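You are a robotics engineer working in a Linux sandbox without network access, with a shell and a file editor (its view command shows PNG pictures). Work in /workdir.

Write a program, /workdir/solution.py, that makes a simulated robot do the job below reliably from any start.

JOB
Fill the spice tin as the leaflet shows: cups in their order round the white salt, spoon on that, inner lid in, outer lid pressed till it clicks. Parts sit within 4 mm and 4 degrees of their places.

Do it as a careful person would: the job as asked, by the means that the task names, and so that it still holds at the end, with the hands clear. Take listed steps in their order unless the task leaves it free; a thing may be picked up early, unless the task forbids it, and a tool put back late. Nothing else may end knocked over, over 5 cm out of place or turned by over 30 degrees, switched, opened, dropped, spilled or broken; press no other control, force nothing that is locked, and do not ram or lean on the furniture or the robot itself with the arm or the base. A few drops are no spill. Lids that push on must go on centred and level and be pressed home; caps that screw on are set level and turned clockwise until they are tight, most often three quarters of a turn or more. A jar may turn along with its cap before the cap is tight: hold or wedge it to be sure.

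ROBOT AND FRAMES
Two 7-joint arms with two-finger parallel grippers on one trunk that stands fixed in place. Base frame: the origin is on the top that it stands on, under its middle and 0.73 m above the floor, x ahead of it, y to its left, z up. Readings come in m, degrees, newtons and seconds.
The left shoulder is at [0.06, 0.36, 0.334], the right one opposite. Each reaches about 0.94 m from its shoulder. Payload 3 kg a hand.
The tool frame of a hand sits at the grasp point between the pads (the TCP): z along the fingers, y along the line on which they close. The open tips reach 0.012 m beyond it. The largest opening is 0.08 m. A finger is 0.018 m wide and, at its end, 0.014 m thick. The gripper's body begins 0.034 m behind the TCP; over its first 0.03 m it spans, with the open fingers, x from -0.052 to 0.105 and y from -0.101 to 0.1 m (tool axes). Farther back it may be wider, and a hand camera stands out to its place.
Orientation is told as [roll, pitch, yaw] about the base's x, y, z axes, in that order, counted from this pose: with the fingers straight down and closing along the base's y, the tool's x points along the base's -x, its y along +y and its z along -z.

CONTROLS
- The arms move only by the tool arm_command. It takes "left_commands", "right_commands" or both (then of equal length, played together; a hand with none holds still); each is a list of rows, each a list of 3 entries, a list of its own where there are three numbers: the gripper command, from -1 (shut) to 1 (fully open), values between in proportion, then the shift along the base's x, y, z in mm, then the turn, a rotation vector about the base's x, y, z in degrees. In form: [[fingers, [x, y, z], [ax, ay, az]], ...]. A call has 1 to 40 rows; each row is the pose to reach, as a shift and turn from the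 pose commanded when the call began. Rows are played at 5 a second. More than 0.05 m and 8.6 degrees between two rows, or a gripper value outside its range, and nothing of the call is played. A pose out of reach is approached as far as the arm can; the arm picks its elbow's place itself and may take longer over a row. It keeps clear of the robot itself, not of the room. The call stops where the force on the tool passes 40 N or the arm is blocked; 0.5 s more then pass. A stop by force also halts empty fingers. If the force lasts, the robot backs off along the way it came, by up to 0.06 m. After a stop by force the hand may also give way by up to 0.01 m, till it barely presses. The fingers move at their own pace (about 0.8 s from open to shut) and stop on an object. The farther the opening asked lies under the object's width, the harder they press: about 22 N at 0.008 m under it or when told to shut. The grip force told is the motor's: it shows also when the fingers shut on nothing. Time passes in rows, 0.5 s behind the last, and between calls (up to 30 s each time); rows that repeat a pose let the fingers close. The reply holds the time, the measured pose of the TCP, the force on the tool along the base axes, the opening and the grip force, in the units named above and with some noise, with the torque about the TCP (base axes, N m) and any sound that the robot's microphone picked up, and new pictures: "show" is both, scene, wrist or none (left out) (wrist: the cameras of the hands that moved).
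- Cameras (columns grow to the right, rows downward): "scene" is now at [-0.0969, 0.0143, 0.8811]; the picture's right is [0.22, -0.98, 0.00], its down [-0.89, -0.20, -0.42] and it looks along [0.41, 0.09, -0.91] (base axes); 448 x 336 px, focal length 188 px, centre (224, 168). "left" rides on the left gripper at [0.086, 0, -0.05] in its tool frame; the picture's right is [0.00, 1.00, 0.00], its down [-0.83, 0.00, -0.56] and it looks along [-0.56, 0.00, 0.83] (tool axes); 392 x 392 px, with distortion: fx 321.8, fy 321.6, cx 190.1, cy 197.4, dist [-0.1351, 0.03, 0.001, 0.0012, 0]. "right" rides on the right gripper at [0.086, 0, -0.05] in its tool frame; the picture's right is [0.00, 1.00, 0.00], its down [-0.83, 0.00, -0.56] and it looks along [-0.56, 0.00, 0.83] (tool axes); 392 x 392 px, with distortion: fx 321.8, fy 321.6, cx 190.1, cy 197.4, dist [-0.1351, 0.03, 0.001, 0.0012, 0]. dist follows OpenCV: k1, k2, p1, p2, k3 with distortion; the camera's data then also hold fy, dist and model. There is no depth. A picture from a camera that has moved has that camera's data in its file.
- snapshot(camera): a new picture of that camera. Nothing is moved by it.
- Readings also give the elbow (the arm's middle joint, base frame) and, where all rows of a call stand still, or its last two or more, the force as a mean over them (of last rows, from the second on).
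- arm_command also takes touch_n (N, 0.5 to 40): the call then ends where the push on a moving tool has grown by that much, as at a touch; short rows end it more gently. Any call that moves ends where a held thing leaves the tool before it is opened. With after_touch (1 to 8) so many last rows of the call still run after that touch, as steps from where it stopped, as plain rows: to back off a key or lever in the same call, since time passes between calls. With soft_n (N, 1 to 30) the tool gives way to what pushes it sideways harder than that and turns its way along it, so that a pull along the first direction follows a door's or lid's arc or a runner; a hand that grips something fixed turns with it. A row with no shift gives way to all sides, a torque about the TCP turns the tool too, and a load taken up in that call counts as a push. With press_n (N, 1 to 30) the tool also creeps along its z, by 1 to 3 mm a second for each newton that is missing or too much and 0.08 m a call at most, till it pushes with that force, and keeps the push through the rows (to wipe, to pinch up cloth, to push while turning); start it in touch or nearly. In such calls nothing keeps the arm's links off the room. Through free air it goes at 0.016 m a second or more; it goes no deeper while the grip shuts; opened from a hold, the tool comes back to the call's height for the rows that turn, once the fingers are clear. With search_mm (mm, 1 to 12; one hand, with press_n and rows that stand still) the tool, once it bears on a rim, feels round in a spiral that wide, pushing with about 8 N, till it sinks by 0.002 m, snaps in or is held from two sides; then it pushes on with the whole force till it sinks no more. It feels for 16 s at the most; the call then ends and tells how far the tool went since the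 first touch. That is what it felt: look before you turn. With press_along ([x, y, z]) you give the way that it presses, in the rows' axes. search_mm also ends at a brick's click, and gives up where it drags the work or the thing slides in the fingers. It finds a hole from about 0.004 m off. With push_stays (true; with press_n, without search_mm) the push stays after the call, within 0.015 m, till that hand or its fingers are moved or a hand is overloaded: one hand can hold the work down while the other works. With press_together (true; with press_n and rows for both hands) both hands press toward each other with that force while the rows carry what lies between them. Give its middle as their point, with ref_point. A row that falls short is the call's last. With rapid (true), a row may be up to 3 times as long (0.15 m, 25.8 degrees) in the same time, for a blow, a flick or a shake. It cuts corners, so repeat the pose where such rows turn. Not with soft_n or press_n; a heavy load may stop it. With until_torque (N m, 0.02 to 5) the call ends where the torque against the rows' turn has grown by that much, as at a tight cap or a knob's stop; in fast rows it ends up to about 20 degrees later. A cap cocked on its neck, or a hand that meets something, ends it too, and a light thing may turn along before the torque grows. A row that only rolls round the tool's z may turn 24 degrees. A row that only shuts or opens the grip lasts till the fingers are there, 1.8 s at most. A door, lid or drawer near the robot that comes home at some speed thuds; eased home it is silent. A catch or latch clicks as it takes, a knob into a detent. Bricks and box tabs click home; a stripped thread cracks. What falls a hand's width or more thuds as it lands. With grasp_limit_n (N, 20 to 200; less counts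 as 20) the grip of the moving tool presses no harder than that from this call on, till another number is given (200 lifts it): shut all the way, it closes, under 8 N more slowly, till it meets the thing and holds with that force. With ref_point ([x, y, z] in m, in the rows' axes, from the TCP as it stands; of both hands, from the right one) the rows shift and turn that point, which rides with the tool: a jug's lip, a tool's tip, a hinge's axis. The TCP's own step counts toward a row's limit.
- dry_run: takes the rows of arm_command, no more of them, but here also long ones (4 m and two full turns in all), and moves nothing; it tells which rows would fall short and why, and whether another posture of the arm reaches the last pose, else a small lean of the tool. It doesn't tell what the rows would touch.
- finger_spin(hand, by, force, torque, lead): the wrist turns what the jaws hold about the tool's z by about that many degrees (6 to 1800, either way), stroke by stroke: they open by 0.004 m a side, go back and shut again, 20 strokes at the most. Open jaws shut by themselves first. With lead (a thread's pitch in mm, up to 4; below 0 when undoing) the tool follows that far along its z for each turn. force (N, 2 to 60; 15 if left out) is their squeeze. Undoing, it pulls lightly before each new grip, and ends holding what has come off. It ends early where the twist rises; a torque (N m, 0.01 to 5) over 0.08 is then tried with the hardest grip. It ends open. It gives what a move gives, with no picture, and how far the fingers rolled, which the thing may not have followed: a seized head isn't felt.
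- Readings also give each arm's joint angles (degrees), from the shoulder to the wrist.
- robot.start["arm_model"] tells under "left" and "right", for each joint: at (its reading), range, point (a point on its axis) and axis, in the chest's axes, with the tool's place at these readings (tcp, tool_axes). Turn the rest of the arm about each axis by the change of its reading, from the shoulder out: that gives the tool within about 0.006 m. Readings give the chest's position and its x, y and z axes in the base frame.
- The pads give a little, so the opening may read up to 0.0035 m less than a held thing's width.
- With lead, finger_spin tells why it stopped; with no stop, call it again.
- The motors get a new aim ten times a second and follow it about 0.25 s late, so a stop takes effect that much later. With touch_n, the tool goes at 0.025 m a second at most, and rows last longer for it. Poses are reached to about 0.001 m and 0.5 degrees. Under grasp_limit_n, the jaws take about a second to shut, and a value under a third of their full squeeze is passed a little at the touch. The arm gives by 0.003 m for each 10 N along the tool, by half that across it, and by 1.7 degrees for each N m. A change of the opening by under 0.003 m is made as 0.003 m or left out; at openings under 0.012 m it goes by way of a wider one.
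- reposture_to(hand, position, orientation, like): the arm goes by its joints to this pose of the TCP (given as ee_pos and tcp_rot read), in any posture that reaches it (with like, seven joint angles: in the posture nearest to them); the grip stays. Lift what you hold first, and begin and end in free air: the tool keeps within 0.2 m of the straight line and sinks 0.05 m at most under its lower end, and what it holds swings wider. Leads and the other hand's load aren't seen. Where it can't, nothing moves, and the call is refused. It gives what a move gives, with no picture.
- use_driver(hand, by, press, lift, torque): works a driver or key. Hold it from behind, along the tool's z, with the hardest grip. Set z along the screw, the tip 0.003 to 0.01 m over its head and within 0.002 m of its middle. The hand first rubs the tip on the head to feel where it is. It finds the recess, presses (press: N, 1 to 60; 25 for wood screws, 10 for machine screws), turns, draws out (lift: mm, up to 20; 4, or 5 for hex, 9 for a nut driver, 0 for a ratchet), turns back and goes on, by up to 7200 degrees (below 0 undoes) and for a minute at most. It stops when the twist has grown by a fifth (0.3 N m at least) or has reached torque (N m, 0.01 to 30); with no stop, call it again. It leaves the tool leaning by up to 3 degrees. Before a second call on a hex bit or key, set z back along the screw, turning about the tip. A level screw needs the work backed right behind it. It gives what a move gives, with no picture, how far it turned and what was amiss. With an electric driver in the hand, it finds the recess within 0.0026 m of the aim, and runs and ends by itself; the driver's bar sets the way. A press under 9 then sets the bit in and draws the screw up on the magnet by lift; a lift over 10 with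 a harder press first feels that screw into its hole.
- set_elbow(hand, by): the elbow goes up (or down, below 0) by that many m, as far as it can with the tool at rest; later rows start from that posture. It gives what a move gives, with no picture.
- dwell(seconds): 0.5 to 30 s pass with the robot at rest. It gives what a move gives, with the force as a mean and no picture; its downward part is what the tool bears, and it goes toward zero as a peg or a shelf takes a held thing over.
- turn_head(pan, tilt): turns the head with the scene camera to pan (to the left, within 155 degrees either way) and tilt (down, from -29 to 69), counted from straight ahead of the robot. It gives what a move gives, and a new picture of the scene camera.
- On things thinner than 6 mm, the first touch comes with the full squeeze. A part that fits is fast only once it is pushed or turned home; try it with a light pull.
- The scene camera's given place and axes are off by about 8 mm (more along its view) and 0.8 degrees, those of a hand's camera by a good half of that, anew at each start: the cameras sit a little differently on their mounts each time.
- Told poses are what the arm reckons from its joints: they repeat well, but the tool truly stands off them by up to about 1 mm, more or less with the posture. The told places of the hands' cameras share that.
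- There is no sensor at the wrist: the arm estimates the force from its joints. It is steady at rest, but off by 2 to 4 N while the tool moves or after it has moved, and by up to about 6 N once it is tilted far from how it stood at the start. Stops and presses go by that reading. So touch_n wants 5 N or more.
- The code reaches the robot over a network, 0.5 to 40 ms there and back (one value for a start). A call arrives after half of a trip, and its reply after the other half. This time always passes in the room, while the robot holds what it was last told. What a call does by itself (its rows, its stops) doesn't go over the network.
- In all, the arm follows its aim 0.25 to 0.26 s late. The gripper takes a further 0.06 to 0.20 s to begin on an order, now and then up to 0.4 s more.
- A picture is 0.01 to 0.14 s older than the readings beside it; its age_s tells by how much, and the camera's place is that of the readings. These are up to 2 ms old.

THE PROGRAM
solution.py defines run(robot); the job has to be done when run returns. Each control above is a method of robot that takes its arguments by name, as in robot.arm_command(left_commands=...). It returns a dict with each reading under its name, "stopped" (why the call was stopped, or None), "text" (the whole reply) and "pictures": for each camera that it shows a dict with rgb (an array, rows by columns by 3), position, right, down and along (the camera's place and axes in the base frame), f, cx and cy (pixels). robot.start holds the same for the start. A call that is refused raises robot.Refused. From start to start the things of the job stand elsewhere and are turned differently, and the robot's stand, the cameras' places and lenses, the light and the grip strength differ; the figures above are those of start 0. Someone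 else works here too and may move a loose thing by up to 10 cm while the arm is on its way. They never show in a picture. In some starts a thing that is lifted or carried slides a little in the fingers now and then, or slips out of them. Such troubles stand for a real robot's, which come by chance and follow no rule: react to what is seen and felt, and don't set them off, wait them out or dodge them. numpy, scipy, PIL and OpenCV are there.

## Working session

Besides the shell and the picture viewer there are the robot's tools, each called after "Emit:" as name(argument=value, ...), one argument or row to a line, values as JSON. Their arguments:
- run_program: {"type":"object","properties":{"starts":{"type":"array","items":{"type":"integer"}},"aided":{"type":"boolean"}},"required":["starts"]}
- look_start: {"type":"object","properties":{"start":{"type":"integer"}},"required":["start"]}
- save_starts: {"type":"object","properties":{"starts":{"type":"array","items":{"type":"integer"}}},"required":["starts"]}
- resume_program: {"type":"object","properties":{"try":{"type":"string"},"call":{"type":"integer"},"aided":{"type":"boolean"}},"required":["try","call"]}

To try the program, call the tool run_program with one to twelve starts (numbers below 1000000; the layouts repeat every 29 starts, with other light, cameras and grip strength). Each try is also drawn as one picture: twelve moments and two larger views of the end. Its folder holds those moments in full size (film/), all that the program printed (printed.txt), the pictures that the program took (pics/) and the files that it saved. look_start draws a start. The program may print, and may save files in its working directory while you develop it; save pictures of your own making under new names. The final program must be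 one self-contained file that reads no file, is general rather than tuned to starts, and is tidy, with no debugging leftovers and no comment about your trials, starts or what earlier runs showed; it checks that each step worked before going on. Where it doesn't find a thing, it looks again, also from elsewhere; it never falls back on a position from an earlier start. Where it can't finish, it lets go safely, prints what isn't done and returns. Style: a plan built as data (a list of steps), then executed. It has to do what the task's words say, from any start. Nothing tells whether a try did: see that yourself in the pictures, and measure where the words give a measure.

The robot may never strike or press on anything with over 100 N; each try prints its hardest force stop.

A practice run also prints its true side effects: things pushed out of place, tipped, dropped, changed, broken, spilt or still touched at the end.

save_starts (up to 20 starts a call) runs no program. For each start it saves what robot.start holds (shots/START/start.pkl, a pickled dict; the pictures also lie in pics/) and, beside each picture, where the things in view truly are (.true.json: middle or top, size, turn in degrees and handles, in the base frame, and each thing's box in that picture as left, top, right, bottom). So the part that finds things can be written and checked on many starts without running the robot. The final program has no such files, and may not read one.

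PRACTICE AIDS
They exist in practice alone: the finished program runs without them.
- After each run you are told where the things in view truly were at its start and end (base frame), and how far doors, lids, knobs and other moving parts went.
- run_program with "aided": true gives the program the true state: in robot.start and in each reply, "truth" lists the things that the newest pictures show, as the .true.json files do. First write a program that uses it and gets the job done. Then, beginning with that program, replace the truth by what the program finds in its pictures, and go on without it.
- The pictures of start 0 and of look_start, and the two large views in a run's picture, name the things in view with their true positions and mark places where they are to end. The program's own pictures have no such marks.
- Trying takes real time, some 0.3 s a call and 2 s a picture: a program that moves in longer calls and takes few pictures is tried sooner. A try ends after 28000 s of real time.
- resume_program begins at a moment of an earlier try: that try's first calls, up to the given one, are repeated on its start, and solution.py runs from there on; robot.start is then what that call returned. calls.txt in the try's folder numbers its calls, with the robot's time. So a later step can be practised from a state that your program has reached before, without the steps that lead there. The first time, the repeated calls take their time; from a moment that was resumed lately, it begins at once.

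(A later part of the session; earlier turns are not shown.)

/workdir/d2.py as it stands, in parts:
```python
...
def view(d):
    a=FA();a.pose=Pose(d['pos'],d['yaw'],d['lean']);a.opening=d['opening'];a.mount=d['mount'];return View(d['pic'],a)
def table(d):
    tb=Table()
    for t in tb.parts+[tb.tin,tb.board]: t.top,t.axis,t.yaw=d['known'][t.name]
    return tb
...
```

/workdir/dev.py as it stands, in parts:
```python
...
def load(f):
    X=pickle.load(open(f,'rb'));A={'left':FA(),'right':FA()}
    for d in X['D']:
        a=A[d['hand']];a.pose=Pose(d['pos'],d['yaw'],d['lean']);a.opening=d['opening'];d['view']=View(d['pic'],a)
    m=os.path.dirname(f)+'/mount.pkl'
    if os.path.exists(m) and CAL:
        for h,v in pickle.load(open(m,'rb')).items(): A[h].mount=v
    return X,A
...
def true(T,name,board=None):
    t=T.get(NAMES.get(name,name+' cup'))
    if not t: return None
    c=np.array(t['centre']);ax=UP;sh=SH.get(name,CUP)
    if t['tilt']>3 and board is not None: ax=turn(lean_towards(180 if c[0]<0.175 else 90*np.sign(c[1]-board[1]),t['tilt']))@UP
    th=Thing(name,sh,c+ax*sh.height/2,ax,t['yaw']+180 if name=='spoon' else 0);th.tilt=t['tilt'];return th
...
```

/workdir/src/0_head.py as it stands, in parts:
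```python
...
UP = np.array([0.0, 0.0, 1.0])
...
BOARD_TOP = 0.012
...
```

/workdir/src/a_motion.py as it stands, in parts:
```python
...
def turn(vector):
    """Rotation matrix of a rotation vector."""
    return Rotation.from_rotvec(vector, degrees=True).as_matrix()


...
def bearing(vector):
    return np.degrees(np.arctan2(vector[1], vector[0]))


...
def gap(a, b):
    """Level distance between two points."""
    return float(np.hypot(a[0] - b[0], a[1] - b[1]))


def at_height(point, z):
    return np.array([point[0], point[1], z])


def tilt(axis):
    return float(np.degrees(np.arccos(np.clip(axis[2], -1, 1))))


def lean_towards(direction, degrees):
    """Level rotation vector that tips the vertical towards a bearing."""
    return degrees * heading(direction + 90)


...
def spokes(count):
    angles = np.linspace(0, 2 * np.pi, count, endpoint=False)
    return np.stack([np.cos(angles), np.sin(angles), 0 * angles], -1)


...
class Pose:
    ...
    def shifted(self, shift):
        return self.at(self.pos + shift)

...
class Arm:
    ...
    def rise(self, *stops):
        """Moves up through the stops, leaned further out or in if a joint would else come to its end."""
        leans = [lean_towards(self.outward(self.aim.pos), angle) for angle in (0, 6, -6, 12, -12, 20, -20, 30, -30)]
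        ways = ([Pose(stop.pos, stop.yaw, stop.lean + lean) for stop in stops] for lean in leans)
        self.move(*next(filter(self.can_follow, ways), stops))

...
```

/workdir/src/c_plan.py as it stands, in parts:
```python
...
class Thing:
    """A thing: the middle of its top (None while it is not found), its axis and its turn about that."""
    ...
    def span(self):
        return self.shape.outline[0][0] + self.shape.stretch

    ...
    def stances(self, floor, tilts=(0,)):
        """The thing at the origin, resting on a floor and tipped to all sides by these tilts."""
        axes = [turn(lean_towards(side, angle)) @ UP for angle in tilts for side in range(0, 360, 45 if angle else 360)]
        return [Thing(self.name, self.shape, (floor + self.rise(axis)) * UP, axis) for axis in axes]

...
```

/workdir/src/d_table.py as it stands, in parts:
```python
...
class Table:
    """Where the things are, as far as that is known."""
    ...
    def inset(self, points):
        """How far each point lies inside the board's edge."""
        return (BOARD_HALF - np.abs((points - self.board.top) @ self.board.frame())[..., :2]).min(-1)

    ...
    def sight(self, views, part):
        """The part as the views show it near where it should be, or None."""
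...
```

```bash
cd /workdir; cat src/e_job.py; cat v33.py
```

```text
# ---------------------------------------------------------------- the job

# Rough grip: for setting a part out first. Inspected: the parts that a look into the tin checks after each move.
Step = namedtuple("Step", "name parts grip rough_grip inspected press")
Move = namedtuple("Move", "arm grip yaw lean")
Hold = namedtuple("Hold", "part grip origin seen_at")


class Job:
    """The two arms at work on the table."""

    def __init__(self, robot):
        self.robot, self.table = robot, Table()
        self.left, self.right = self.arms = Arm(robot, "left"), Arm(robot, "right")
        self.busy = self.left
        self.tours = cycle(TOUR_SHIFTS)
        self.surveyed = False
        self.measured_by = None
        self.already_set_out = []
        self.clicked = False

    def done(self, part):
        return self.table.in_place(part) and (self.clicked or part is not self.table.outer_lid)

    # Looking round

    def park(self, arm):
        board = self.table.board.top
        beside = -0.36 if board is None else min(-0.36, board[1] - 0.43)
        park = Pose([0.3, 0.7, 0.24], 45) if arm is self.left else Pose([0.62, beside, 0.29])
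        if gap(arm.aim.pos, park.pos) > 0.01:
            arm.travel(park)

    def use(self, arm):
        self.park(self.right if arm is self.left else self.left)
        self.busy = arm
        return arm

    def find_board(self):
        for arm in self.arms:
            self.park(arm)
        views = [View(self.robot.snapshot(camera="scene")["pictures"]["scene"])]
        for pan in (0, -35, 35):
            if self.table.find_board(views):
                return
            views.append(View(self.robot.turn_head(pan=pan, tilt=60)["pictures"]["scene"]))
        raise Trouble("the board was not found")

    def measure_tin(self, arm, tin):
        """Finds the tin's exact place as this arm reckons it, and how the arm's camera sits."""
        self.use(arm).stand_over(tin.top)
        poses = []
        for swing, distance, lean, aside in TIN_VIEWS:
            yaw = arm.outward(tin.top) + swing
            poses.append(Pose(tin.top + aside * heading(yaw + 90), yaw, lean_towards(yaw, lean)).backed(distance))
        seen = calibrate(arm, list(arm.tour(poses)), tin)
        if seen:
            self.table.move_tin(seen)
        elif self.table.tin.top is None or not arm.mount.any():
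            raise Trouble("the tin's rim was not seen well enough")
        self.measured_by = arm

    def look_into_tin(self, arm):
        """A view from straight above the tin."""
        top = self.table.tin.top
        poses = [Pose(top + 0.11 * UP + 0.035 * heading(yaw), yaw, lean_towards(yaw, 34))
                 for yaw in arm.outward(top) + np.array([0, -45, 45])]
        for view in arm.tour(pose for pose in poses if self.table.room([pose], finger_points(0.08)) > 0.01):
            return view
        raise Trouble("there is no way to look into the tin")

    def survey(self, step):
        """Finds the tin and the parts of this and later steps; for what it misses, it looks again from elsewhere."""
        table = self.table
        if table.board.top is None:
            self.find_board()
        for part in table.parts:
            if part in step.parts + step.inspected or not self.done(part):
                part.adopt(None)
        for _ in TOUR_SHIFTS:
            arm, middle = self.use(self.left), table.board.top * [0, 1, 0] + next(self.tours)
            views = list(arm.tour(Pose(middle + spot, yaw, lean_towards(yaw, lean)) for spot, yaw, lean in TOUR))
            table.find_board(views)
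            self.measure_tin(arm, table.find_tin(views))
            table.find_board(views)
            table.recognise(views, [self.look_into_tin(arm).into(table.tin)])
            if all(part.top is not None for part in table.parts):
                break
        self.surveyed, self.already_set_out = True, []

    def inspect(self, arm, parts):
        """Finds anew those of the parts that are in the tin, measured from its rim in the same view."""
        table, known, parts = self.table, copy(self.table.tin), list(filter(self.table.in_tin, parts))
        view = self.look_into_tin(arm)
        seen = refine([view], [known])
        if seen is None or gap(seen.top, known.top) > 0.004:
            raise Trouble("the tin has moved")
        table.move_tin(seen)
        for part in parts:
            part.adopt(None)
        table.recognise([], [view.into(seen)])
        if gap(seen.top, known.top) < 0.0012:
            table.move_tin(known)
        for part in parts:
            if part.top is None:
                raise Trouble(f"the {part.name} is not to be seen in the tin")

    def check_tin(self, arm):
        """Checks by a look from where the hand stands that the tin is where it was; returns that view."""
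        view = arm.look()
        if not self.table.tin_stands(view):
            raise Trouble("the tin has moved")
        return view

    def confirm(self, arm, part):
        """Corrects a part's place by a look from where the hand stands."""
        known = copy(part)
        part.adopt(self.table.sight([arm.look()], known))
        if part.top is None:
            raise Trouble(f"the {part.name} is not where it was")
        if np.linalg.norm(part.top - known.top) > 0.007 or part.leans() != known.leans():
            raise Rethink(f"the {part.name} lies otherwise than it seemed")

    # Choosing a move

    def moves(self, arm, part, grip, margin):
        """The ways to take a part that keep a margin to other things, the plainest first."""
        table, found = self.table, []
        outward = arm.outward(part.top)
        fingers = NO_POINTS if table.in_tin(part) else finger_points(max(grip.approach, grip.size[1]))
        yaws = outward + np.arange(-90, 91, 15) if grip.yaw is None else part.yaw + grip.yaw + np.array([0, 180])
        if part.shape is CUP and table.in_tin(part) and gap(part.top, table.tin.top) > 0.025:
            yaws = bearing(part.top - table.tin.top) + np.array([0, 180])
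        for yaw in wrap(yaws, outward):
            for lean in grip.leans:
                pose = grasp_pose(part, grip, yaw, lean)
                if not arm.suits(pose):
                    continue
                hover = pose.backed(HOVER)
                room = table.room([pose, pose.backed(HOVER / 2), hover, arm.gate(hover, TRAVEL_HEIGHT)], fingers, part)
                if room >= margin:
                    ease = 600 * min(room, 0.02) + 800 * min(arm.reach(pose.wrist()), 0.305)
                    cost = np.linalg.norm(pose.lean) + 0.08 * abs(yaw - outward) - ease
                    found.append((cost, Move(arm, grip, yaw, lean)))
        return [move for _, move in sorted(found, key=lambda entry: entry[0])]

    def choose(self, arm, part, grip, margin, goal_for):
        """The first move that the arm can make, with reach to spare if that can be, and the pose that it ends in."""
        choice = None, None
        for move in self.moves(arm, part, grip, margin)[:16]:
            pose = grasp_pose(part, *move[1:])
            goal = goal_for(pose)
            if goal is None:
                continue
            self.use(arm).stand_over(part.top)
            if arm.can_carry(pose, goal, 0.014):
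                return move, goal
            if choice[0] is None and arm.can_carry(pose, goal, 0.006):
                choice = move, goal
        return choice

    def tin_goal(self, arm, part, pose):
        """The tool pose that sets a part, held at a pose, in its place."""
        place = self.table.place_of(part)
        outward = arm.outward(place)
        slot = CUP_BEARINGS.get(part.name)
        if part.shape is SPOON:
            swings = [wrap(SPOON_BEARING - part.yaw + pose.yaw, outward) - pose.yaw]
            lead = SPOON_LEAD * gap(part.top, pose.pos) * heading(SPOON_BEARING)
            place = at_height((place + self.table.salt.top) / 2 + lead, place[2])
        elif slot is not None:
            swings = outward - pose.yaw + np.array(sorted(wrap(np.array([0, 180]) + slot - outward), key=abs))
        else:
            swings = outward - pose.yaw + np.array([0, -40, 40, -80, 80])
        goals = (carried(pose, part, place, swing) for swing in swings)
        return next((goal for goal in goals if arm.suits(goal) and self.table.room([goal], NO_POINTS, part) > 0), None)

    def free_goal(self, arm, step, part, margin, pose):
        """The tool pose that sets a part down on the board, at a spot from which it can go into the tin."""
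        table, found = self.table, []
        others = [thing for thing in table.things() if thing is not part]
        for spot in grid(table.board.top, *(BOARD_HALF - part.span() - 0.02), 0.028).reshape(-1, 3):
            place = at_height(spot, BOARD_TOP + part.shape.height)
            free = min(gap(place, thing.top) - thing.span() for thing in others) - part.span()
            if free < 0.02 or not 0.34 < arm.reach(place) < 0.6 or spot[0] > table.board.top[0] + 0.1:
                continue
            for swing in arm.outward(place) - pose.yaw + np.array([0, -45, 45, -85, 85]):
                goal = carried(pose, part, place, swing)
                if all(map(arm.suits, (goal, goal.backed(HOVER), arm.gate(pose.blend(goal, 0.5), 0)))):
                    room = table.room([goal, goal.backed(HOVER / 2)], finger_points(step.rough_grip.approach), part)
                    if room >= margin:
                        effort = 0.02 * gap(place, part.top) + 0.00003 * abs(swing)
                        score = min(room, 0.02) + 0.3 * min(free, 0.06) - effort
                        found.append((score, goal, Thing(part.name, part.shape, place, UP, part.yaw + swing)))
        for _, goal, moved in sorted(found, key=lambda entry: -entry[0])[:60]:
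            if any(self.tin_goal(hand, moved, grasp_pose(moved, step.grip, move.yaw, move.lean))
                   for hand in self.arms for move in self.moves(hand, moved, step.grip, 0.004)):
                return goal
        return None

    # Taking and setting down

    def take(self, part, move):
        """Goes down to a part, looking on the way, and grips it. A cup in the tin shows too poorly for that look."""
        arm, grip, in_tin = move.arm, move.grip, self.table.in_tin(part)
        hidden = in_tin and part.shape is CUP
        self.table.corrections[part] += in_tin
        if self.measured_by is not arm:
            self.measure_tin(arm, self.table.tin)
            arm.stand_over(part.top)
        arm.width = min(grip.approach, grip.release) if in_tin else grip.approach
        arm.travel(grasp_pose(part, *move[1:]).backed(HOVER))
        if hidden:
            self.check_tin(arm)
        for distance, stride in ((max(0.04, 0.7 * part.span()), 0.005), (0, 0.002)):
            if not hidden:
                self.confirm(arm, part)
            pose = grasp_pose(part, *move[1:]).backed(distance)
            targets = arm.nudges(pose) if in_tin and not distance else [pose]
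            if not any(arm.approach(target, stride) for target in targets):
                raise Trouble(f"the hand did not get to the {part.name}")
        arm.set_jaws(grip.hold)
        centred = pose.axes[:, :2] if grip.hold > grip.approach else pose.axes[:, 1:2]
        part.top = part.top + centred @ centred.T @ (arm.pose.pos - pose.pos)
        arm.held = Hold(part, grip, pose, arm.pose)
        self.check_hold(arm)

    def lift(self, arm):
        """Lifts the held part; one that lies under the pedestal's bulge is drawn out first."""
        part = arm.held.part
        pull = arm.pushed_out(part.top, PEDESTAL_ROOM + part.span()) - part.top
        origin = arm.held.origin.shifted(pull)
        arm.held = arm.held._replace(origin=origin)
        if pull.any():
            arm.play(arm.path([arm.aim.shifted(0.003 * UP), origin.shifted(0.003 * UP)], 0.004, 2))
        arm.rise(arm.aim.shifted(0.015 * UP), origin.lifted())
        self.check_hold(arm)

    def check_hold(self, arm):
        """Checks that the part is still in the fingers, and moves it along with them."""
        part, before = arm.held.part, arm.held.seen_at
        if not arm.holds():
            raise Trouble(f"the {part.name} is not in the fingers")
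        change = arm.pose.rot @ before.rot.T
        part.top, part.axis = arm.pose.pos + change @ (part.top - before.pos), change @ part.axis
        part.yaw = bearing(change @ heading(part.yaw))
        arm.held = arm.held._replace(seen_at=arm.pose)

    def carry(self, arm, goal):
        """Carries the held part to a pose, no higher than it has to go."""
        part = arm.held.part
        tips = np.vstack([finger_points(arm.opening), (part.foot() - arm.pose.pos) @ arm.pose.axes])
        for height in np.linspace(0.07, TRAVEL_HEIGHT, 11):
            route = arm.route(arm.aim, goal, height)
            if self.table.room(arm.path(route[:2], 0.02, 10)[1:], tips, part) > 0.008 + 0.15 * part.span():
                break
        arm.move(*route)
        self.check_hold(arm)

    def set_down(self, arm, goal):
        """Lowers the held part till it rests; tells how far above the goal that is."""
        if arm.approach(goal.shifted(0.005 * UP)):
            arm.feel(goal.shifted(-0.006 * UP), 0.001)
        self.check_hold(arm)
        return arm.pose.pos[2] - goal.pos[2]

    def press_home(self, arm, snaps):
        """Presses the held lid down till more snaps than these have been heard."""
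        for force in (12, 20, 30):
            arm.press(force)
            self.check_hold(arm)
            self.clicked = arm.snaps > snaps
            if self.clicked:
                return
        raise Trouble("the outer lid did not click")

    def let_go(self, arm):
        arm.set_jaws(arm.held.grip.release)
        arm.held = None
        clear = arm.aim.shifted(0.012 * UP)
        arm.play(arm.path([clear], 0.004, 2))
        arm.rise(clear, clear.backed(HOVER - 0.012))

    def set_out(self, arm, step, part, margin):
        """Moves a part to a free spot on the board; tells whether there was a way to."""
        grip = step.grip if self.table.in_tin(part) else step.rough_grip
        move, goal = self.choose(arm, part, grip, margin, lambda pose: self.free_goal(arm, step, part, margin, pose))
        if move is None:
            return False
        pose = grasp_pose(part, *move[1:])
        place = goal.pos + goal.rot @ pose.rot.T @ (part.top - pose.pos)
        self.take(part, move)
        self.lift(arm)
        goal = carried(arm.pose, part, place, goal.yaw - arm.pose.yaw)
        self.carry(arm, goal.shifted(0.03 * UP))
        if self.set_down(arm, goal) > 0.02:
            raise Trouble(f"something is in the way of the {part.name}")
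        self.let_go(arm)
        part.top, part.axis = place, UP
        self.already_set_out.append(part)
        self.confirm(arm, part)
        return True

    def put_in(self, arm, step, part):
        """Takes a part and sets it in its place; tells whether there was a way to."""
        table = self.table
        move, goal = self.choose(arm, part, step.grip, 0.0015, lambda pose: self.tin_goal(arm, part, pose))
        if move is None:
            return False
        self.take(part, move)
        self.lift(arm)
        place, snaps = table.place_of(part), arm.snaps
        self.carry(arm, goal.shifted((table.tin.top[2] + 0.016 + part.shape.height - place[2]) * UP))
        if step.inspected:
            view = self.check_tin(arm)
            if part is table.spoon:
                part.top = part.top + slide_of(view, part) / 2  # Only half, as a slide up or down looks the same.
        goal = self.tin_goal(arm, part, arm.pose)
        if goal is None:
            raise Trouble(f"the {part.name} lies askew in the fingers")
        off_wall = 0.04 * (table.tin.top - place)
        arm.move(goal.at(at_height(goal.pos + off_wall, arm.aim.pos[2])))
        if not any(self.set_down(arm, target) < 0.0035 for target in arm.nudges(goal)):
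            raise Trouble(f"the {part.name} does not go down into its place")
        if step.press:
            self.press_home(arm, snaps)
        self.let_go(arm)
        part.top, part.axis = place, UP
        if step.inspected:
            self.inspect(arm, step.inspected)
        else:
            self.confirm(arm, part)
            part.top = place
        return True

    def trim(self, arm, step):
        """Brings the salt and the spoon on it into place by turning and shifting the cup; tells whether that can be."""
        table, salt, spoon = self.table, self.table.salt, self.table.spoon
        swing = np.clip(wrap(SPOON_BEARING - spoon.yaw), -90, 90)
        offset = turn(swing * UP) @ at_height(spoon.top - salt.top, 0)
        if np.linalg.norm(offset) > 0.005 and abs(swing) < 2 and table.in_place(salt) and table.corrections[spoon] % 2:
            return False
        place = table.place_of(salt) - min(0.4, 0.0027 / np.linalg.norm(offset)) * offset
        move, _ = self.choose(arm, salt, OVER_SPOON, 0.0015, lambda pose: carried(pose, salt, place, swing))
        if move is None:
            return False
        table.corrections[spoon] += 1
        self.take(salt, move)
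        goal = carried(arm.pose, salt, place, swing)
        arm.move(arm.aim.shifted(0.004 * UP))
        self.set_down(arm, goal)
        self.let_go(arm)
        self.inspect(arm, step.inspected)
        return True

    def advance(self, step):
        """Moves the first part that has a clear way: with the left arm and with ample room, if that can be.

        A part goes to a free spot first if it leans, can't be taken from above, or is in the tin out of turn.
        """
        table = self.table
        undone = [part for part in step.parts if not self.done(part)]
        for arm, margin, part in product(self.arms, (0.012, 0.003), undone):
            if part.top is None or table.blocked(part) and not table.in_tin(part):
                continue
            if part in (table.salt, table.spoon) and table.spoon_on_salt() and self.trim(arm, step):
                return
            ready = not part.leans() and not table.blocked(part)
            if ready and self.put_in(arm, step, part):
                return
            helps = not ready or step.rough_grip is not step.grip and part not in self.already_set_out
            if helps and self.set_out(arm, step, part, margin):
                return
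        raise Trouble(f"the {undone[0].name} " + ("was not found" if undone[0].top is None else "is out of reach"))

    def make_safe(self):
        """Puts back what is still held, and takes the hand up."""
        arm = self.busy
        if arm.held:
            part, origin = arm.held.part, arm.held.origin
            if arm.holds() and gap(arm.pose.pos, origin.pos) > 0.01:
                with self.reporting():
                    arm.move(*arm.route(arm.aim, origin.lifted()))
                    arm.feel(origin.shifted(0.01 * UP), 0.005)
            if arm.holds():
                arm.feel(arm.aim.at(at_height(arm.aim.pos, 0.012)))
            part.adopt(None)
            self.let_go(arm)
        elif arm.aim.pos[2] < 0.15:
            arm.rise(arm.aim.backed(0.012), arm.aim.backed(HOVER / 2))
        arm.untwist()

    @contextmanager
    def reporting(self):
        """Tells of a trouble and goes on; after it, the table has to be looked over again."""
        try:
            yield
        except (Trouble, self.robot.Refused) as trouble:
            print("Trouble:", trouble)
            self.surveyed = self.surveyed and isinstance(trouble, Rethink)

    def pending(self, plan):
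        return next((step for step in plan if not all(map(self.done, step.parts))), None)

    def execute(self, plan):
        """Works at the first step that is not done and checked, till there is none or it has used up its tries."""
        step, tries = plan[0], Counter()
        while step and tries[step.name] < 2 * len(step.parts) + SPARE_TRIES:
            tries[step.name] += 1
            with self.reporting():
                if not self.surveyed:
                    self.survey(step)
                if step is self.pending(plan):
                    self.advance(step)
                step = self.pending(plan)
                continue
            with self.reporting():
                self.make_safe()


def build_plan(table):
    """The steps in their order. Within a step, a part that has no clear way waits for the others."""
    contents = table.cups + [table.spoon]
    return [Step("cups", table.cups, INSIDE_CUP, ROUND_CUP, inspected=contents, press=False),
            Step("spoon", [table.spoon], SPOON_HANDLE, SPOON_ENDS, inspected=contents, press=False),
            Step("inner lid", [table.inner_lid], INNER_KNOB, INNER_KNOB, inspected=[], press=False),
            Step("outer lid", [table.outer_lid], OUTER_KNOB, OUTER_KNOB, inspected=[], press=True)]


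def run(robot):
    job = Job(robot)
    job.execute(build_plan(job.table))
    for arm in job.arms:
        with job.reporting():
            job.park(arm)
    undone = [part.name for part in job.table.parts if not job.done(part)]
    print("Not done: " + ", ".join(undone) if undone else "The tin is filled and closed.")
from d2 import *
import glob,json,sys,re
def truth(s):
    T={}
    for f in glob.glob(f'shots/{s%29}/pics/*.true.json'):
        d=json.load(open(f));d=d['things'] if isinstance(d,dict) and 'things' in d else d
        for t in d: T[t['name']]=t
    return T
cases=[]
for r in sorted(glob.glob('runs/04[1-8]*')+glob.glob('runs/05[1679]*')):
    try: D=load2(r)
    except Exception: continue
    s=int(r.split('start')[1]);T=truth(s)
    log=open(r+'/log.txt').read()
    for n,name,rest in re.findall(r'^(\d+)   sight ([a-z ]+?) (None|\[.*)',log,re.M):
        d=D.get(int(n))
        t=T.get(name+' cup')
        if d is None or t is None or d['tag']!='confirm/take' or d['known'][name][0] is None: continue
        m=np.array(t['middle'])
        if m[2]>0.0295 or gap(d['known'][name][0],m)>0.025: continue
        cases.append((r,int(n),name,m,d,rest))
pickle.dump(cases,open('/tmp/cases.pkl','wb'));print(len(cases))
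```

```bash
cd /workdir; cat d2.py; sed -i "s/t\['middle'\]/t['centre']/" v33.py; python3 - <<'E'
import json,glob
f=glob.glob('shots/8/pics/*.true.json')[0]
d=json.load(open(f));d=d['things'] if isinstance(d,dict) and 'things' in d else d
for t in d: print(t)
E
python3 v33.py
```

```text
from dev import *
def load2(r):
    D=pickle.load(open(r+'/data2.pkl','rb'))['D'];return {d['n']:d for d in D}
def view(d):
    a=FA();a.pose=Pose(d['pos'],d['yaw'],d['lean']);a.opening=d['opening'];a.mount=d['mount'];return View(d['pic'],a)
def table(d):
    tb=Table()
    for t in tb.parts+[tb.tin,tb.board]: t.top,t.axis,t.yaw=d['known'][t.name]
    return tb
if __name__=='__main__':
    import sys
    ims=[];tags=[]
    for a in sys.argv[2:]:
        r,ns=a.split(':');D=load2('runs/'+r)
        for n in ns.split(','):
            d=D[int(n)];v=view(d);tb=table(d);ims.append(draw(v,[t for t in tb.parts+[tb.tin] if t.top is not None],k=float(sys.argv[1])));tags.append(f"{r}:{n} {d['tag']}")
    sheet(ims,int(np.ceil(1500/ims[0].shape[1]-.5)),'/tmp/o.png',tags=tags)
{'name': 'spice tin', 'centre': [0.346, 0.08, 0.047], 'size': [0.175, 0.175, 0.07], 'yaw': -90.0, 'tilt': 0, 'foot_top_z': [0.012, 0.082], 'box': [201, 133, 244, 176]}
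{'name': 'salt cup', 'centre': [0.473, 0.492, 0.025], 'size': [0.054, 0.054, 0.038], 'yaw': -165.0, 'tilt': 16, 'foot_top_z': [-0.002, 0.053], 'box': [132, 115, 147, 129]}
{'name': 'turmeric cup', 'centre': [0.147, 0.255, 0.027], 'size': [0.054, 0.054, 0.038], 'yaw': 64.0, 'tilt': 22, 'foot_top_z': [-0.004, 0.058], 'box': [164, 188, 180, 202]}
{'name': 'nigella cup', 'centre': [0.51, 0.398, 0.031], 'size': [0.054, 0.054, 0.038], 'yaw': -94.0, 'tilt': 0, 'foot_top_z': [0.012, 0.05], 'box': [154, 110, 168, 124]}
{'name': 'chilli cup', 'centre': [0.382, 0.234, 0.031], 'size': [0.054, 0.054, 0.038], 'yaw': 117.0, 'tilt': 0, 'foot_top_z': [0.012, 0.05], 'box': [183, 137, 196, 152]}
{'name': 'fennel cup', 'centre': [0.187, 0.342, 0.031], 'size': [0.054, 0.054, 0.038], 'yaw': 3.0, 'tilt': 0, 'foot_top_z': [0.012, 0.05], 'box': [146, 174, 161, 189]}
{'name': 'rock salt cup', 'centre': [0.203, 0.155, 0.031], 'size': [0.054, 0.054, 0.038], 'yaw': 175.0, 'tilt': 0, 'foot_top_z': [0.012, 0.05], 'box': [192, 177, 206, 192]}
{'name': 'cumin cup', 'centre': [0.377, 0.327, 0.031], 'size': [0.054, 0.054, 0.038], 'yaw': -161.0, 'tilt': 0, 'foot_top_z': [0.012, 0.05], 'box': [161, 135, 175, 150]}
{'name': 'spice spoon', 'centre': [0.251, 0.405, 0.025], 'size': [0.044, 0.02, 0.01], 'yaw': -90.0, 'tilt': 0, 'foot_top_z': [0.02, 0.03], 'box': [138, 163, 149, 168]}
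{'name': 'inner lid', 'centre': [0.443, -0.112, 0.023], 'size': [0.164, 0.164, 0.021], 'yaw': -90.0, 'tilt': 0, 'foot_top_z': [0.012, 0.033], 'box': [250, 129, 286, 161]}
{'name': 'glass-topped lid', 'centre': [0.216, -0.144, 0.031], 'size': [0.183, 0.183, 0.037], 'yaw': -169.0, 'tilt': 0, 'foot_top_z': [0.012, 0.049], 'box': [250, 172, 295, 215]}
{'name': 'spoon rest', 'centre': [0.251, 0.405, 0.016], 'size': [0.05, 0.012, 0.008], 'yaw': -90.0, 'tilt': 0, 'foot_top_z': [0.012, 0.02]}
{'name': 'red towel', 'centre': [0.271, 0.578, 0.025], 'corners': [[0.184, 0.538, 0.013], [0.388, 0.519, 0.001], [0.35, 0.638, 0.005], [0.188, 0.635, 0.005]], 'top_z': 0.076, 'own_corners': [[0.364, 0.506, 0.001], [0.257, 0.598, 0.001], [0.221, 0.512, 0.001], [0.352, 0.622, 0.001]], 'lies_open': 0.21, 'box': [86, 138, 131, 165]}
141
```

```bash
cd /workdir; cat > v34.py <<'E'
from d2 import *
import sys,glob,json
cases=pickle.load(open('/tmp/cases.pkl','rb'))
def truth(s):
    T={}
    for f in glob.glob(f'shots/{s%29}/pics/*.true.json'):
        d=json.load(open(f));d=d['things'] if isinstance(d,dict) and 'things' in d else d
        for t in d: T[t['name']]=t
    return T
def stances2(self, part):
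    borne = self.inset(part.top + part.span() * spokes(48)) > -0.005
    ways = part.stances(BOARD_TOP) + part.stances(0) * (not borne.all())
    if 0 < borne.mean() < 1:
        slope = np.degrees(np.arctan2(BOARD_TOP, part.span() * (1 + max(0, np.cos(np.pi * borne.mean())))))
        for k in (0.8,1,1.25,1.5):
            axis = turn(lean_towards(bearing(-spokes(48)[borne].mean(0)), min(26,slope*k))) @ UP
            ways.append(Thing(part.name, part.shape, part.rise(axis) * UP, axis))
    return [way.shifted(at_height(part.top, 0)) for way in ways]
old=Table.stances
for r,n,name,m,d,rest in cases:
    t=truth(int(r.split('start')[1]))[name+' cup']
    v=view(d);tb=table(d);p=[c for c in tb.cups if c.name==name][0]
    out=[]
    for f in (old,stances2):
        Table.stances=f
        s=tb.sight([v],p)
        if s is None: out.append('None'.ljust(28));continue
        c=s.top-0.019*s.axis
        out.append(f'tilt {tilt(s.axis):4.1f} err {1000*gap(c,m):4.1f} dz {1000*(c[2]-m[2]):5.1f}')
    print(r[5:],n,name.ljust(9),'true',t['tilt'],'known %.0f'%tilt(p.axis),'|',' | '.join(out))
E
python3 v34.py
```

```text
044_start63 49 salt      true 21 known 21 | tilt 21.1 err  0.4 dz   0.5 | tilt 21.1 err  0.4 dz   0.4
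044_start63 51 salt      true 21 known 21 | tilt 20.7 err  0.6 dz   0.3 | tilt 20.6 err  0.6 dz   0.3
044_start63 91 turmeric  true 24 known 22 | tilt 28.9 err  0.6 dz   1.7 | tilt 19.6 err  1.7 dz  -1.0
044_start63 93 turmeric  true 24 known 28 | tilt 23.8 err  2.0 dz   0.3 | tilt 23.6 err  2.0 dz   0.2
044_start68 161 rock salt true 19 known 19 | tilt 20.0 err  1.2 dz   1.1 | tilt 20.1 err  1.3 dz   1.1
044_start68 163 rock salt true 19 known 20 | tilt 18.9 err  1.5 dz   0.7 | tilt 18.9 err  1.5 dz   0.7
044_start68 201 cumin     true 22 known 21 | tilt 21.6 err  1.3 dz   0.6 | tilt 21.8 err  1.3 dz   0.7
044_start68 203 cumin     true 22 known 22 | tilt 19.1 err  1.7 dz  -0.2 | tilt 19.4 err  1.7 dz  -0.1
044_start71 48 turmeric  true 22 known 23 | tilt 23.6 err  2.4 dz   1.2 | tilt 23.5 err  2.4 dz   1.2
044_start71 50 turmeric  true 22 known 24 | tilt 21.8 err  0.7 dz   0.7 | tilt 21.9 err  0.7 dz   0.7
044_start72 72 turmeric  true 22 known 24 | tilt 21.6 err  0.5 dz   0.6 | tilt 21.4 err  0.4 dz   0.6
044_start72 74 turmeric  true 22 known 22 | tilt 20.6 err  0.4 dz   0.3 | tilt 20.7 err  0.4 dz   0.3
044_start73 49 turmeric  true 24 known 24 | tilt 22.5 err  2.1 dz  -0.1 | tilt 22.7 err  2.1 dz  -0.1
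044_start73 51 turmeric  true 24 known 23 | tilt 22.8 err  2.6 dz  -0.0 | tilt 22.8 err  2.6 dz  -0.0
044_start73 377 cumin     true 20 known 17 | tilt 16.7 err  0.8 dz  -0.0 | tilt 16.7 err  0.8 dz  -0.1
044_start73 379 cumin     true 20 known 17 | tilt 19.3 err  0.8 dz   0.9 | tilt 19.3 err  0.8 dz   0.9
044_start74 73 turmeric  true 25 known 23 | tilt 23.0 err  3.3 dz   0.0 | tilt 22.9 err  3.2 dz   0.0
044_start74 75 turmeric  true 25 known 23 | tilt 26.5 err  6.3 dz   1.0 | tilt 26.5 err  6.3 dz   1.1
044_start74 123 turmeric  true 25 known 24 | tilt 22.4 err  2.5 dz  -0.2 | tilt 22.2 err  2.5 dz  -0.2
044_start74 125 turmeric  true 25 known 22 | tilt 28.4 err  7.1 dz   1.6 | tilt 28.4 err  7.1 dz   1.6
044_start74 174 turmeric  true 25 known 24 | tilt 24.2 err  2.2 dz   0.4 | tilt 24.2 err  2.2 dz   0.4
044_start74 176 turmeric  true 25 known 24 | tilt 24.3 err  1.8 dz   0.4 | tilt 24.2 err  1.8 dz   0.4
044_start74 258 rock salt true 19 known 18 | tilt 16.9 err  1.4 dz   0.0 | tilt 17.0 err  1.4 dz   0.1
044_start74 260 rock salt true 19 known 17 | tilt 17.0 err  1.8 dz   0.0 | tilt 17.1 err  1.8 dz   0.1
044_start75 240 salt      true 23 known 20 | tilt 23.2 err  1.5 dz   1.1 | tilt 27.3 err  0.6 dz   2.3
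044_start75 242 salt      true 23 known 23 | tilt 23.5 err  1.7 dz   1.2 | tilt 23.7 err  1.7 dz   1.2
048_start78 49 salt      true 26 known 25 | tilt  8.9 err  2.9 dz  -5.0 | tilt 12.3 err  5.0 dz  -3.7
048_start78 51 salt      true 26 known 9 | tilt 26.0 err  1.1 dz   0.9 | tilt 26.0 err  1.1 dz   0.9
048_start78 90 turmeric  true 22 known 13 | tilt 18.8 err  0.8 dz  -0.3 | tilt 18.7 err  0.8 dz  -0.3
048_start78 92 turmeric  true 22 known 19 | None                         | None                        
048_start78 137 turmeric  true 22 known 17 | tilt 24.0 err  0.5 dz   1.3 | tilt 24.1 err  0.5 dz   1.4
048_start78 139 turmeric  true 22 known 24 | tilt 19.8 err  1.3 dz   0.0 | tilt 19.7 err  1.3 dz  -0.0
048_start78 179 nigella   true 23 known 17 | tilt 22.6 err  1.3 dz   0.9 | tilt 22.6 err  1.3 dz   0.9
048_start78 181 nigella   true 23 known 23 | tilt 21.9 err  2.5 dz   0.7 | tilt 22.0 err  2.4 dz   0.7
048_start79 118 fennel    true 21 known 19 | tilt 23.8 err  1.2 dz   1.3 | tilt 23.8 err  1.2 dz   1.3
048_start79 120 fennel    true 21 known 24 | tilt 21.2 err  2.4 dz   0.5 | tilt 21.3 err  2.3 dz   0.5
048_start80 72 turmeric  true 25 known 18 | tilt 27.3 err  1.5 dz   1.3 | tilt 27.4 err  1.4 dz   1.3
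048_start80 74 turmeric  true 25 known 27 | tilt 24.4 err  3.5 dz   0.5 | tilt 24.4 err  3.5 dz   0.5
048_start80 113 nigella   true 24 known 21 | tilt 25.9 err  0.5 dz   0.9 | tilt 26.0 err  0.5 dz   0.9
048_start80 115 nigella   true 24 known 26 | tilt 23.5 err  2.1 dz   0.2 | tilt 23.5 err  2.1 dz   0.2
048_start86 142 fennel    true 27 known 4 | tilt 33.7 err  2.9 dz   2.8 | tilt 28.8 err  0.9 dz   1.7
048_start86 147 fennel    true 27 known 34 | tilt 28.3 err  0.9 dz   1.5 | tilt 27.9 err  0.9 dz   1.4
048_start86 149 fennel    true 27 known 28 | tilt 26.9 err  1.3 dz   1.2 | tilt 26.8 err  1.3 dz   1.1
048_start88 71 turmeric  true 21 known 18 | tilt 14.6 err  2.8 dz  -1.8 | tilt 14.6 err  2.9 dz  -1.8
048_start88 73 turmeric  true 21 known 15 | tilt 19.9 err  1.7 dz   0.1 | tilt 19.8 err  1.7 dz   0.0
051_start90 152 fennel    true 27 known 26 | tilt 17.5 err  2.9 dz  -1.7 | tilt 25.6 err  0.6 dz   0.8
051_start90 166 fennel    true 27 known 18 | tilt 21.9 err  3.2 dz  -0.3 | tilt 25.8 err  0.8 dz   0.9
051_start90 168 fennel    true 27 known 22 | tilt 20.7 err  6.3 dz  -0.7 | tilt 26.4 err  3.2 dz   1.0
051_start91 140 fennel    true 23 known 23 | tilt 26.6 err  0.4 dz   2.1 | tilt 26.9 err  0.4 dz   2.2
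051_start91 142 fennel    true 23 known 27 | tilt 23.9 err  0.7 dz   1.3 | tilt 23.9 err  0.7 dz   1.3
051_start92 48 salt      true 21 known 21 | tilt 20.9 err  0.5 dz   0.4 | tilt 20.9 err  0.5 dz   0.4
051_start92 50 salt      true 21 known 21 | tilt 21.6 err  0.4 dz   0.6 | tilt 21.0 err  0.7 dz   0.4
051_start92 90 turmeric  true 24 known 22 | tilt 22.4 err  1.5 dz  -0.2 | tilt 22.3 err  1.5 dz  -0.2
051_start92 92 turmeric  true 24 known 22 | tilt 23.2 err  2.0 dz   0.1 | tilt 23.2 err  2.0 dz   0.1
051_start95 49 salt      true 16 known 19 | tilt 15.9 err  0.5 dz   0.7 | tilt 15.9 err  0.5 dz   0.7
051_start95 51 salt      true 16 known 16 | tilt 15.2 err  0.6 dz   0.4 | tilt 15.2 err  0.6 dz   0.4
051_start97 161 rock salt true 19 known 18 | tilt 20.1 err  1.1 dz   1.1 | tilt 20.3 err  1.1 dz   1.2
051_start97 163 rock salt true 19 known 20 | tilt 18.4 err  1.1 dz   0.6 | tilt 18.4 err  1.2 dz   0.5
051_start97 201 cumin     true 22 known 18 | tilt 24.2 err  0.9 dz   1.4 | tilt 23.4 err  0.9 dz   1.2
051_start97 203 cumin     true 22 known 24 | tilt 19.6 err  1.1 dz  -0.0 | tilt 19.6 err  1.1 dz  -0.1
056_start100 48 turmeric  true 22 known 23 | tilt 24.5 err  0.5 dz   1.5 | tilt 24.6 err  0.5 dz   1.5
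056_start100 50 turmeric  true 22 known 25 | tilt 22.9 err  1.2 dz   1.0 | tilt 22.8 err  1.2 dz   1.0
056_start101 74 turmeric  true 22 known 25 | tilt 21.5 err  0.9 dz   0.6 | tilt 21.4 err  0.8 dz   0.5
056_start101 76 turmeric  true 22 known 21 | tilt 15.5 err  2.1 dz  -1.5 | tilt 20.9 err  1.1 dz   0.4
056_start102 98 turmeric  true 24 known 23 | tilt 22.4 err  1.5 dz  -0.1 | tilt 22.3 err  1.5 dz  -0.2
056_start102 100 turmeric  true 24 known 22 | tilt 23.1 err  1.5 dz   0.1 | tilt 23.1 err  1.5 dz   0.1
056_start102 316 cumin     true 20 known 20 | tilt 20.6 err  2.0 dz   1.3 | tilt 20.5 err  2.1 dz   1.3
056_start102 318 cumin     true 20 known 21 | tilt 19.1 err  2.6 dz   0.8 | tilt 19.1 err  2.5 dz   0.8
056_start103 75 turmeric  true 25 known 23 | tilt 24.1 err  1.2 dz   0.4 | tilt 24.2 err  1.2 dz   0.4
056_start103 77 turmeric  true 25 known 24 | tilt 22.3 err  1.7 dz  -0.2 | tilt 22.3 err  1.7 dz  -0.2
056_start103 192 rock salt true 19 known 20 | tilt 20.1 err  0.7 dz   1.1 | tilt 20.1 err  0.7 dz   1.1
056_start103 194 rock salt true 19 known 20 | tilt 17.7 err  1.2 dz   0.3 | tilt 17.7 err  1.2 dz   0.3
056_start104 261 salt      true 23 known 23 | tilt 28.8 err  2.3 dz   2.7 | tilt 28.9 err  2.4 dz   2.7
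056_start104 263 salt      true 23 known 29 | tilt 24.8 err  0.3 dz   1.6 | tilt 25.0 err  0.3 dz   1.6
056_start107 49 salt      true 26 known 25 | tilt 28.8 err  1.3 dz   1.6 | tilt 28.9 err  1.2 dz   1.7
056_start107 51 salt      true 26 known 29 | tilt 24.3 err  2.3 dz   0.4 | tilt 24.3 err  2.3 dz   0.4
056_start107 94 turmeric  true 22 known 19 | tilt 19.2 err  2.6 dz  -0.2 | tilt 19.2 err  2.5 dz  -0.2
056_start107 96 turmeric  true 22 known 19 | tilt 19.2 err  2.5 dz  -0.2 | tilt 19.2 err  2.5 dz  -0.2
056_start107 138 nigella   true 23 known 20 | tilt 23.0 err  1.2 dz   1.0 | tilt 23.1 err  1.3 dz   1.1
056_start107 140 nigella   true 23 known 23 | tilt 18.8 err  2.0 dz  -0.3 | tilt 20.0 err  0.9 dz   0.1
056_start108 177 fennel    true 21 known 19 | tilt 27.8 err  1.9 dz   2.4 | tilt 11.2 err  4.0 dz  -3.1
056_start108 179 fennel    true 21 known 28 | tilt 21.8 err  1.8 dz   0.7 | tilt 21.6 err  1.8 dz   0.6
056_start95 49 salt      true 16 known 23 | tilt 16.3 err  1.5 dz   0.8 | tilt 16.2 err  1.6 dz   0.8
056_start95 51 salt      true 16 known 16 | tilt 16.4 err  1.1 dz   0.9 | tilt 16.3 err  1.1 dz   0.8
056_start95 297 turmeric  true 22 known 21 | tilt 22.0 err  0.2 dz   0.7 | tilt 22.2 err  0.1 dz   0.8
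056_start95 299 turmeric  true 22 known 22 | tilt 21.5 err  0.8 dz   0.6 | tilt 21.6 err  0.8 dz   0.6
056_start97 224 rock salt true 19 known 17 | tilt 22.9 err  1.2 dz   2.0 | tilt 23.1 err  1.2 dz   2.1
056_start97 226 rock salt true 19 known 23 | tilt 16.3 err  1.1 dz  -0.2 | tilt 16.4 err  1.2 dz  -0.1
056_start97 269 cumin     true 22 known 19 | tilt 20.0 err  1.5 dz   0.1 | tilt 20.1 err  1.5 dz   0.1
056_start97 271 cumin     true 22 known 20 | tilt 19.1 err  1.6 dz  -0.2 | tilt 19.1 err  1.6 dz  -0.2
056_start99 169 rock salt true 20 known 19 | tilt 19.5 err  1.4 dz   0.9 | tilt 19.4 err  1.4 dz   0.9
056_start99 171 rock salt true 20 known 19 | tilt 18.3 err  1.8 dz   0.5 | tilt 18.3 err  1.8 dz   0.5
057_start109 74 turmeric  true 25 known 12 | tilt 25.0 err  2.3 dz   0.6 | tilt 25.2 err  2.3 dz   0.7
057_start109 76 turmeric  true 25 known 25 | tilt 25.1 err  3.8 dz   0.7 | tilt 25.1 err  3.8 dz   0.7
057_start109 119 nigella   true 24 known 20 | tilt 27.7 err  1.7 dz   1.4 | tilt 19.0 err  4.6 dz  -1.3
057_start109 121 nigella   true 24 known 28 | tilt 22.7 err  2.0 dz  -0.1 | tilt 19.4 err  2.8 dz  -1.1
057_start115 202 fennel    true 27 known 25 | tilt 31.0 err  1.0 dz   2.2 | tilt 31.1 err  1.0 dz   2.2
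057_start115 204 fennel    true 27 known 31 | tilt 28.9 err  2.2 dz   1.7 | tilt 29.1 err  2.2 dz   1.7
057_start117 73 turmeric  true 21 known 19 | tilt 20.6 err  2.0 dz   0.3 | tilt 20.5 err  2.0 dz   0.2
057_start117 75 turmeric  true 21 known 21 | tilt 18.1 err  2.8 dz  -0.6 | tilt 18.2 err  2.7 dz  -0.5
057_start119 156 fennel    true 27 known 25 | tilt 11.4 err  0.9 dz  -4.0 | tilt 27.7 err  1.4 dz   1.4
057_start119 172 fennel    true 27 known 11 | tilt 12.8 err  2.8 dz  -3.5 | tilt 26.0 err  0.6 dz   0.9
057_start119 174 fennel    true 27 known 13 | tilt 22.6 err  1.2 dz  -0.1 | tilt 26.6 err  0.5 dz   1.1
057_start120 148 fennel    true 23 known 20 | tilt 27.9 err  0.8 dz   2.4 | tilt 28.1 err  0.9 dz   2.5
057_start120 150 fennel    true 23 known 28 | tilt 26.8 err  1.1 dz   2.1 | tilt 26.6 err  1.1 dz   2.1
059_start121 49 salt      true 21 known 26 | tilt 20.9 err  0.2 dz   0.4 | tilt 20.8 err  0.2 dz   0.4
059_start121 51 salt      true 21 known 21 | tilt 20.5 err  0.2 dz   0.3 | tilt 20.6 err  0.2 dz   0.3
059_start121 146 turmeric  true 24 known 23 | tilt 12.1 err  4.7 dz  -3.8 | tilt 12.3 err  4.7 dz  -3.7
059_start121 148 turmeric  true 24 known 12 | tilt 26.8 err  1.2 dz   1.1 | tilt 26.8 err  1.2 dz   1.1
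059_start124 49 salt      true 16 known 0 | tilt 17.9 err  1.7 dz   1.4 | tilt 17.7 err  1.7 dz   1.3
059_start124 57 salt      true 16 known 18 | tilt 16.1 err  0.9 dz   0.7 | tilt 16.0 err  0.9 dz   0.7
059_start124 59 salt      true 16 known 16 | tilt 19.1 err  2.7 dz   1.8 | tilt 19.6 err  3.2 dz   2.0
059_start124 370 turmeric  true 22 known 14 | tilt  0.0 err 11.9 dz  -8.0 | tilt 22.5 err  2.0 dz   0.9
059_start124 417 turmeric  true 22 known 0 | tilt  0.0 err 13.5 dz  -8.0 | tilt 23.5 err  1.5 dz   1.2
059_start124 419 turmeric  true 22 known 0 | tilt  0.0 err  5.9 dz  -8.0 | tilt  0.0 err  5.9 dz  -8.0
059_start124 436 turmeric  true 22 known 0 | tilt  0.0 err 14.4 dz  -8.0 | tilt 22.9 err  1.4 dz   1.0
059_start124 451 turmeric  true 22 known 0 | tilt  0.0 err 12.9 dz  -8.0 | tilt 23.5 err  0.8 dz   1.2
059_start124 453 turmeric  true 22 known 0 | tilt  0.0 err  9.2 dz  -8.0 | tilt  0.0 err  9.2 dz  -8.0
059_start126 172 rock salt true 19 known 22 | tilt 19.5 err  1.0 dz   0.9 | tilt 19.4 err  0.9 dz   0.9
059_start126 174 rock salt true 19 known 20 | tilt 17.4 err  1.0 dz   0.2 | tilt 17.4 err  0.9 dz   0.2
059_start126 216 cumin     true 22 known 18 | tilt 21.2 err  1.2 dz   0.5 | tilt 21.1 err  1.2 dz   0.4
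059_start126 218 cumin     true 22 known 21 | tilt 20.7 err  1.7 dz   0.3 | tilt 20.8 err  1.7 dz   0.3
059_start128 222 rock salt true 20 known 19 | tilt 19.5 err  2.4 dz   0.9 | tilt 19.6 err  2.3 dz   1.0
059_start128 224 rock salt true 20 known 20 | tilt 19.2 err  3.1 dz   0.8 | tilt 19.2 err  3.1 dz   0.8
059_start129 48 turmeric  true 22 known 25 | tilt 22.1 err  1.0 dz   0.8 | tilt 22.1 err  0.9 dz   0.8
059_start129 50 turmeric  true 22 known 22 | tilt 21.9 err  0.6 dz   0.7 | tilt 21.8 err  0.6 dz   0.7
059_start130 75 turmeric  true 22 known 26 | tilt 31.8 err  4.6 dz   3.4 | tilt 29.0 err  5.3 dz   2.7
059_start130 77 turmeric  true 22 known 32 | tilt 22.2 err  4.5 dz   0.8 | tilt 22.2 err  4.5 dz   0.8
059_start131 50 turmeric  true 24 known 24 | tilt 21.9 err  1.2 dz  -0.3 | tilt 21.9 err  1.2 dz  -0.3
059_start131 52 turmeric  true 24 known 22 | tilt 21.5 err  1.0 dz  -0.4 | tilt 21.4 err  1.0 dz  -0.5
059_start131 275 cumin     true 20 known 14 | tilt 20.8 err  0.2 dz   1.3 | tilt 20.8 err  0.2 dz   1.4
059_start131 277 cumin     true 20 known 21 | tilt 21.0 err  0.2 dz   1.4 | tilt 21.0 err  0.2 dz   1.4
059_start132 99 turmeric  true 25 known 9 | tilt 13.3 err 10.3 dz  -3.3 | tilt 24.2 err  1.0 dz   0.4
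059_start132 101 turmeric  true 25 known 13 | tilt 14.1 err  1.3 dz  -3.0 | tilt 24.4 err  1.9 dz   0.5
059_start132 109 turmeric  true 25 known 14 | tilt 23.7 err  2.9 dz   0.2 | tilt 23.7 err  2.9 dz   0.3
059_start132 160 turmeric  true 25 known 13 | tilt 24.9 err  2.1 dz   0.6 | tilt 24.7 err  2.1 dz   0.6
059_start132 162 turmeric  true 25 known 25 | None                         | None                        
059_start132 215 turmeric  true 25 known 20 | tilt 23.8 err  3.0 dz   0.3 | tilt 23.9 err  3.0 dz   0.3
059_start132 217 turmeric  true 25 known 24 | tilt 22.8 err  4.3 dz  -0.0 | tilt 22.8 err  4.3 dz  -0.0
059_start132 378 rock salt true 19 known 18 | tilt 17.4 err  2.3 dz   0.2 | tilt 17.4 err  2.3 dz   0.2
059_start132 380 rock salt true 19 known 17 | tilt 17.5 err  2.9 dz   0.2 | tilt 17.6 err  2.8 dz   0.3
```

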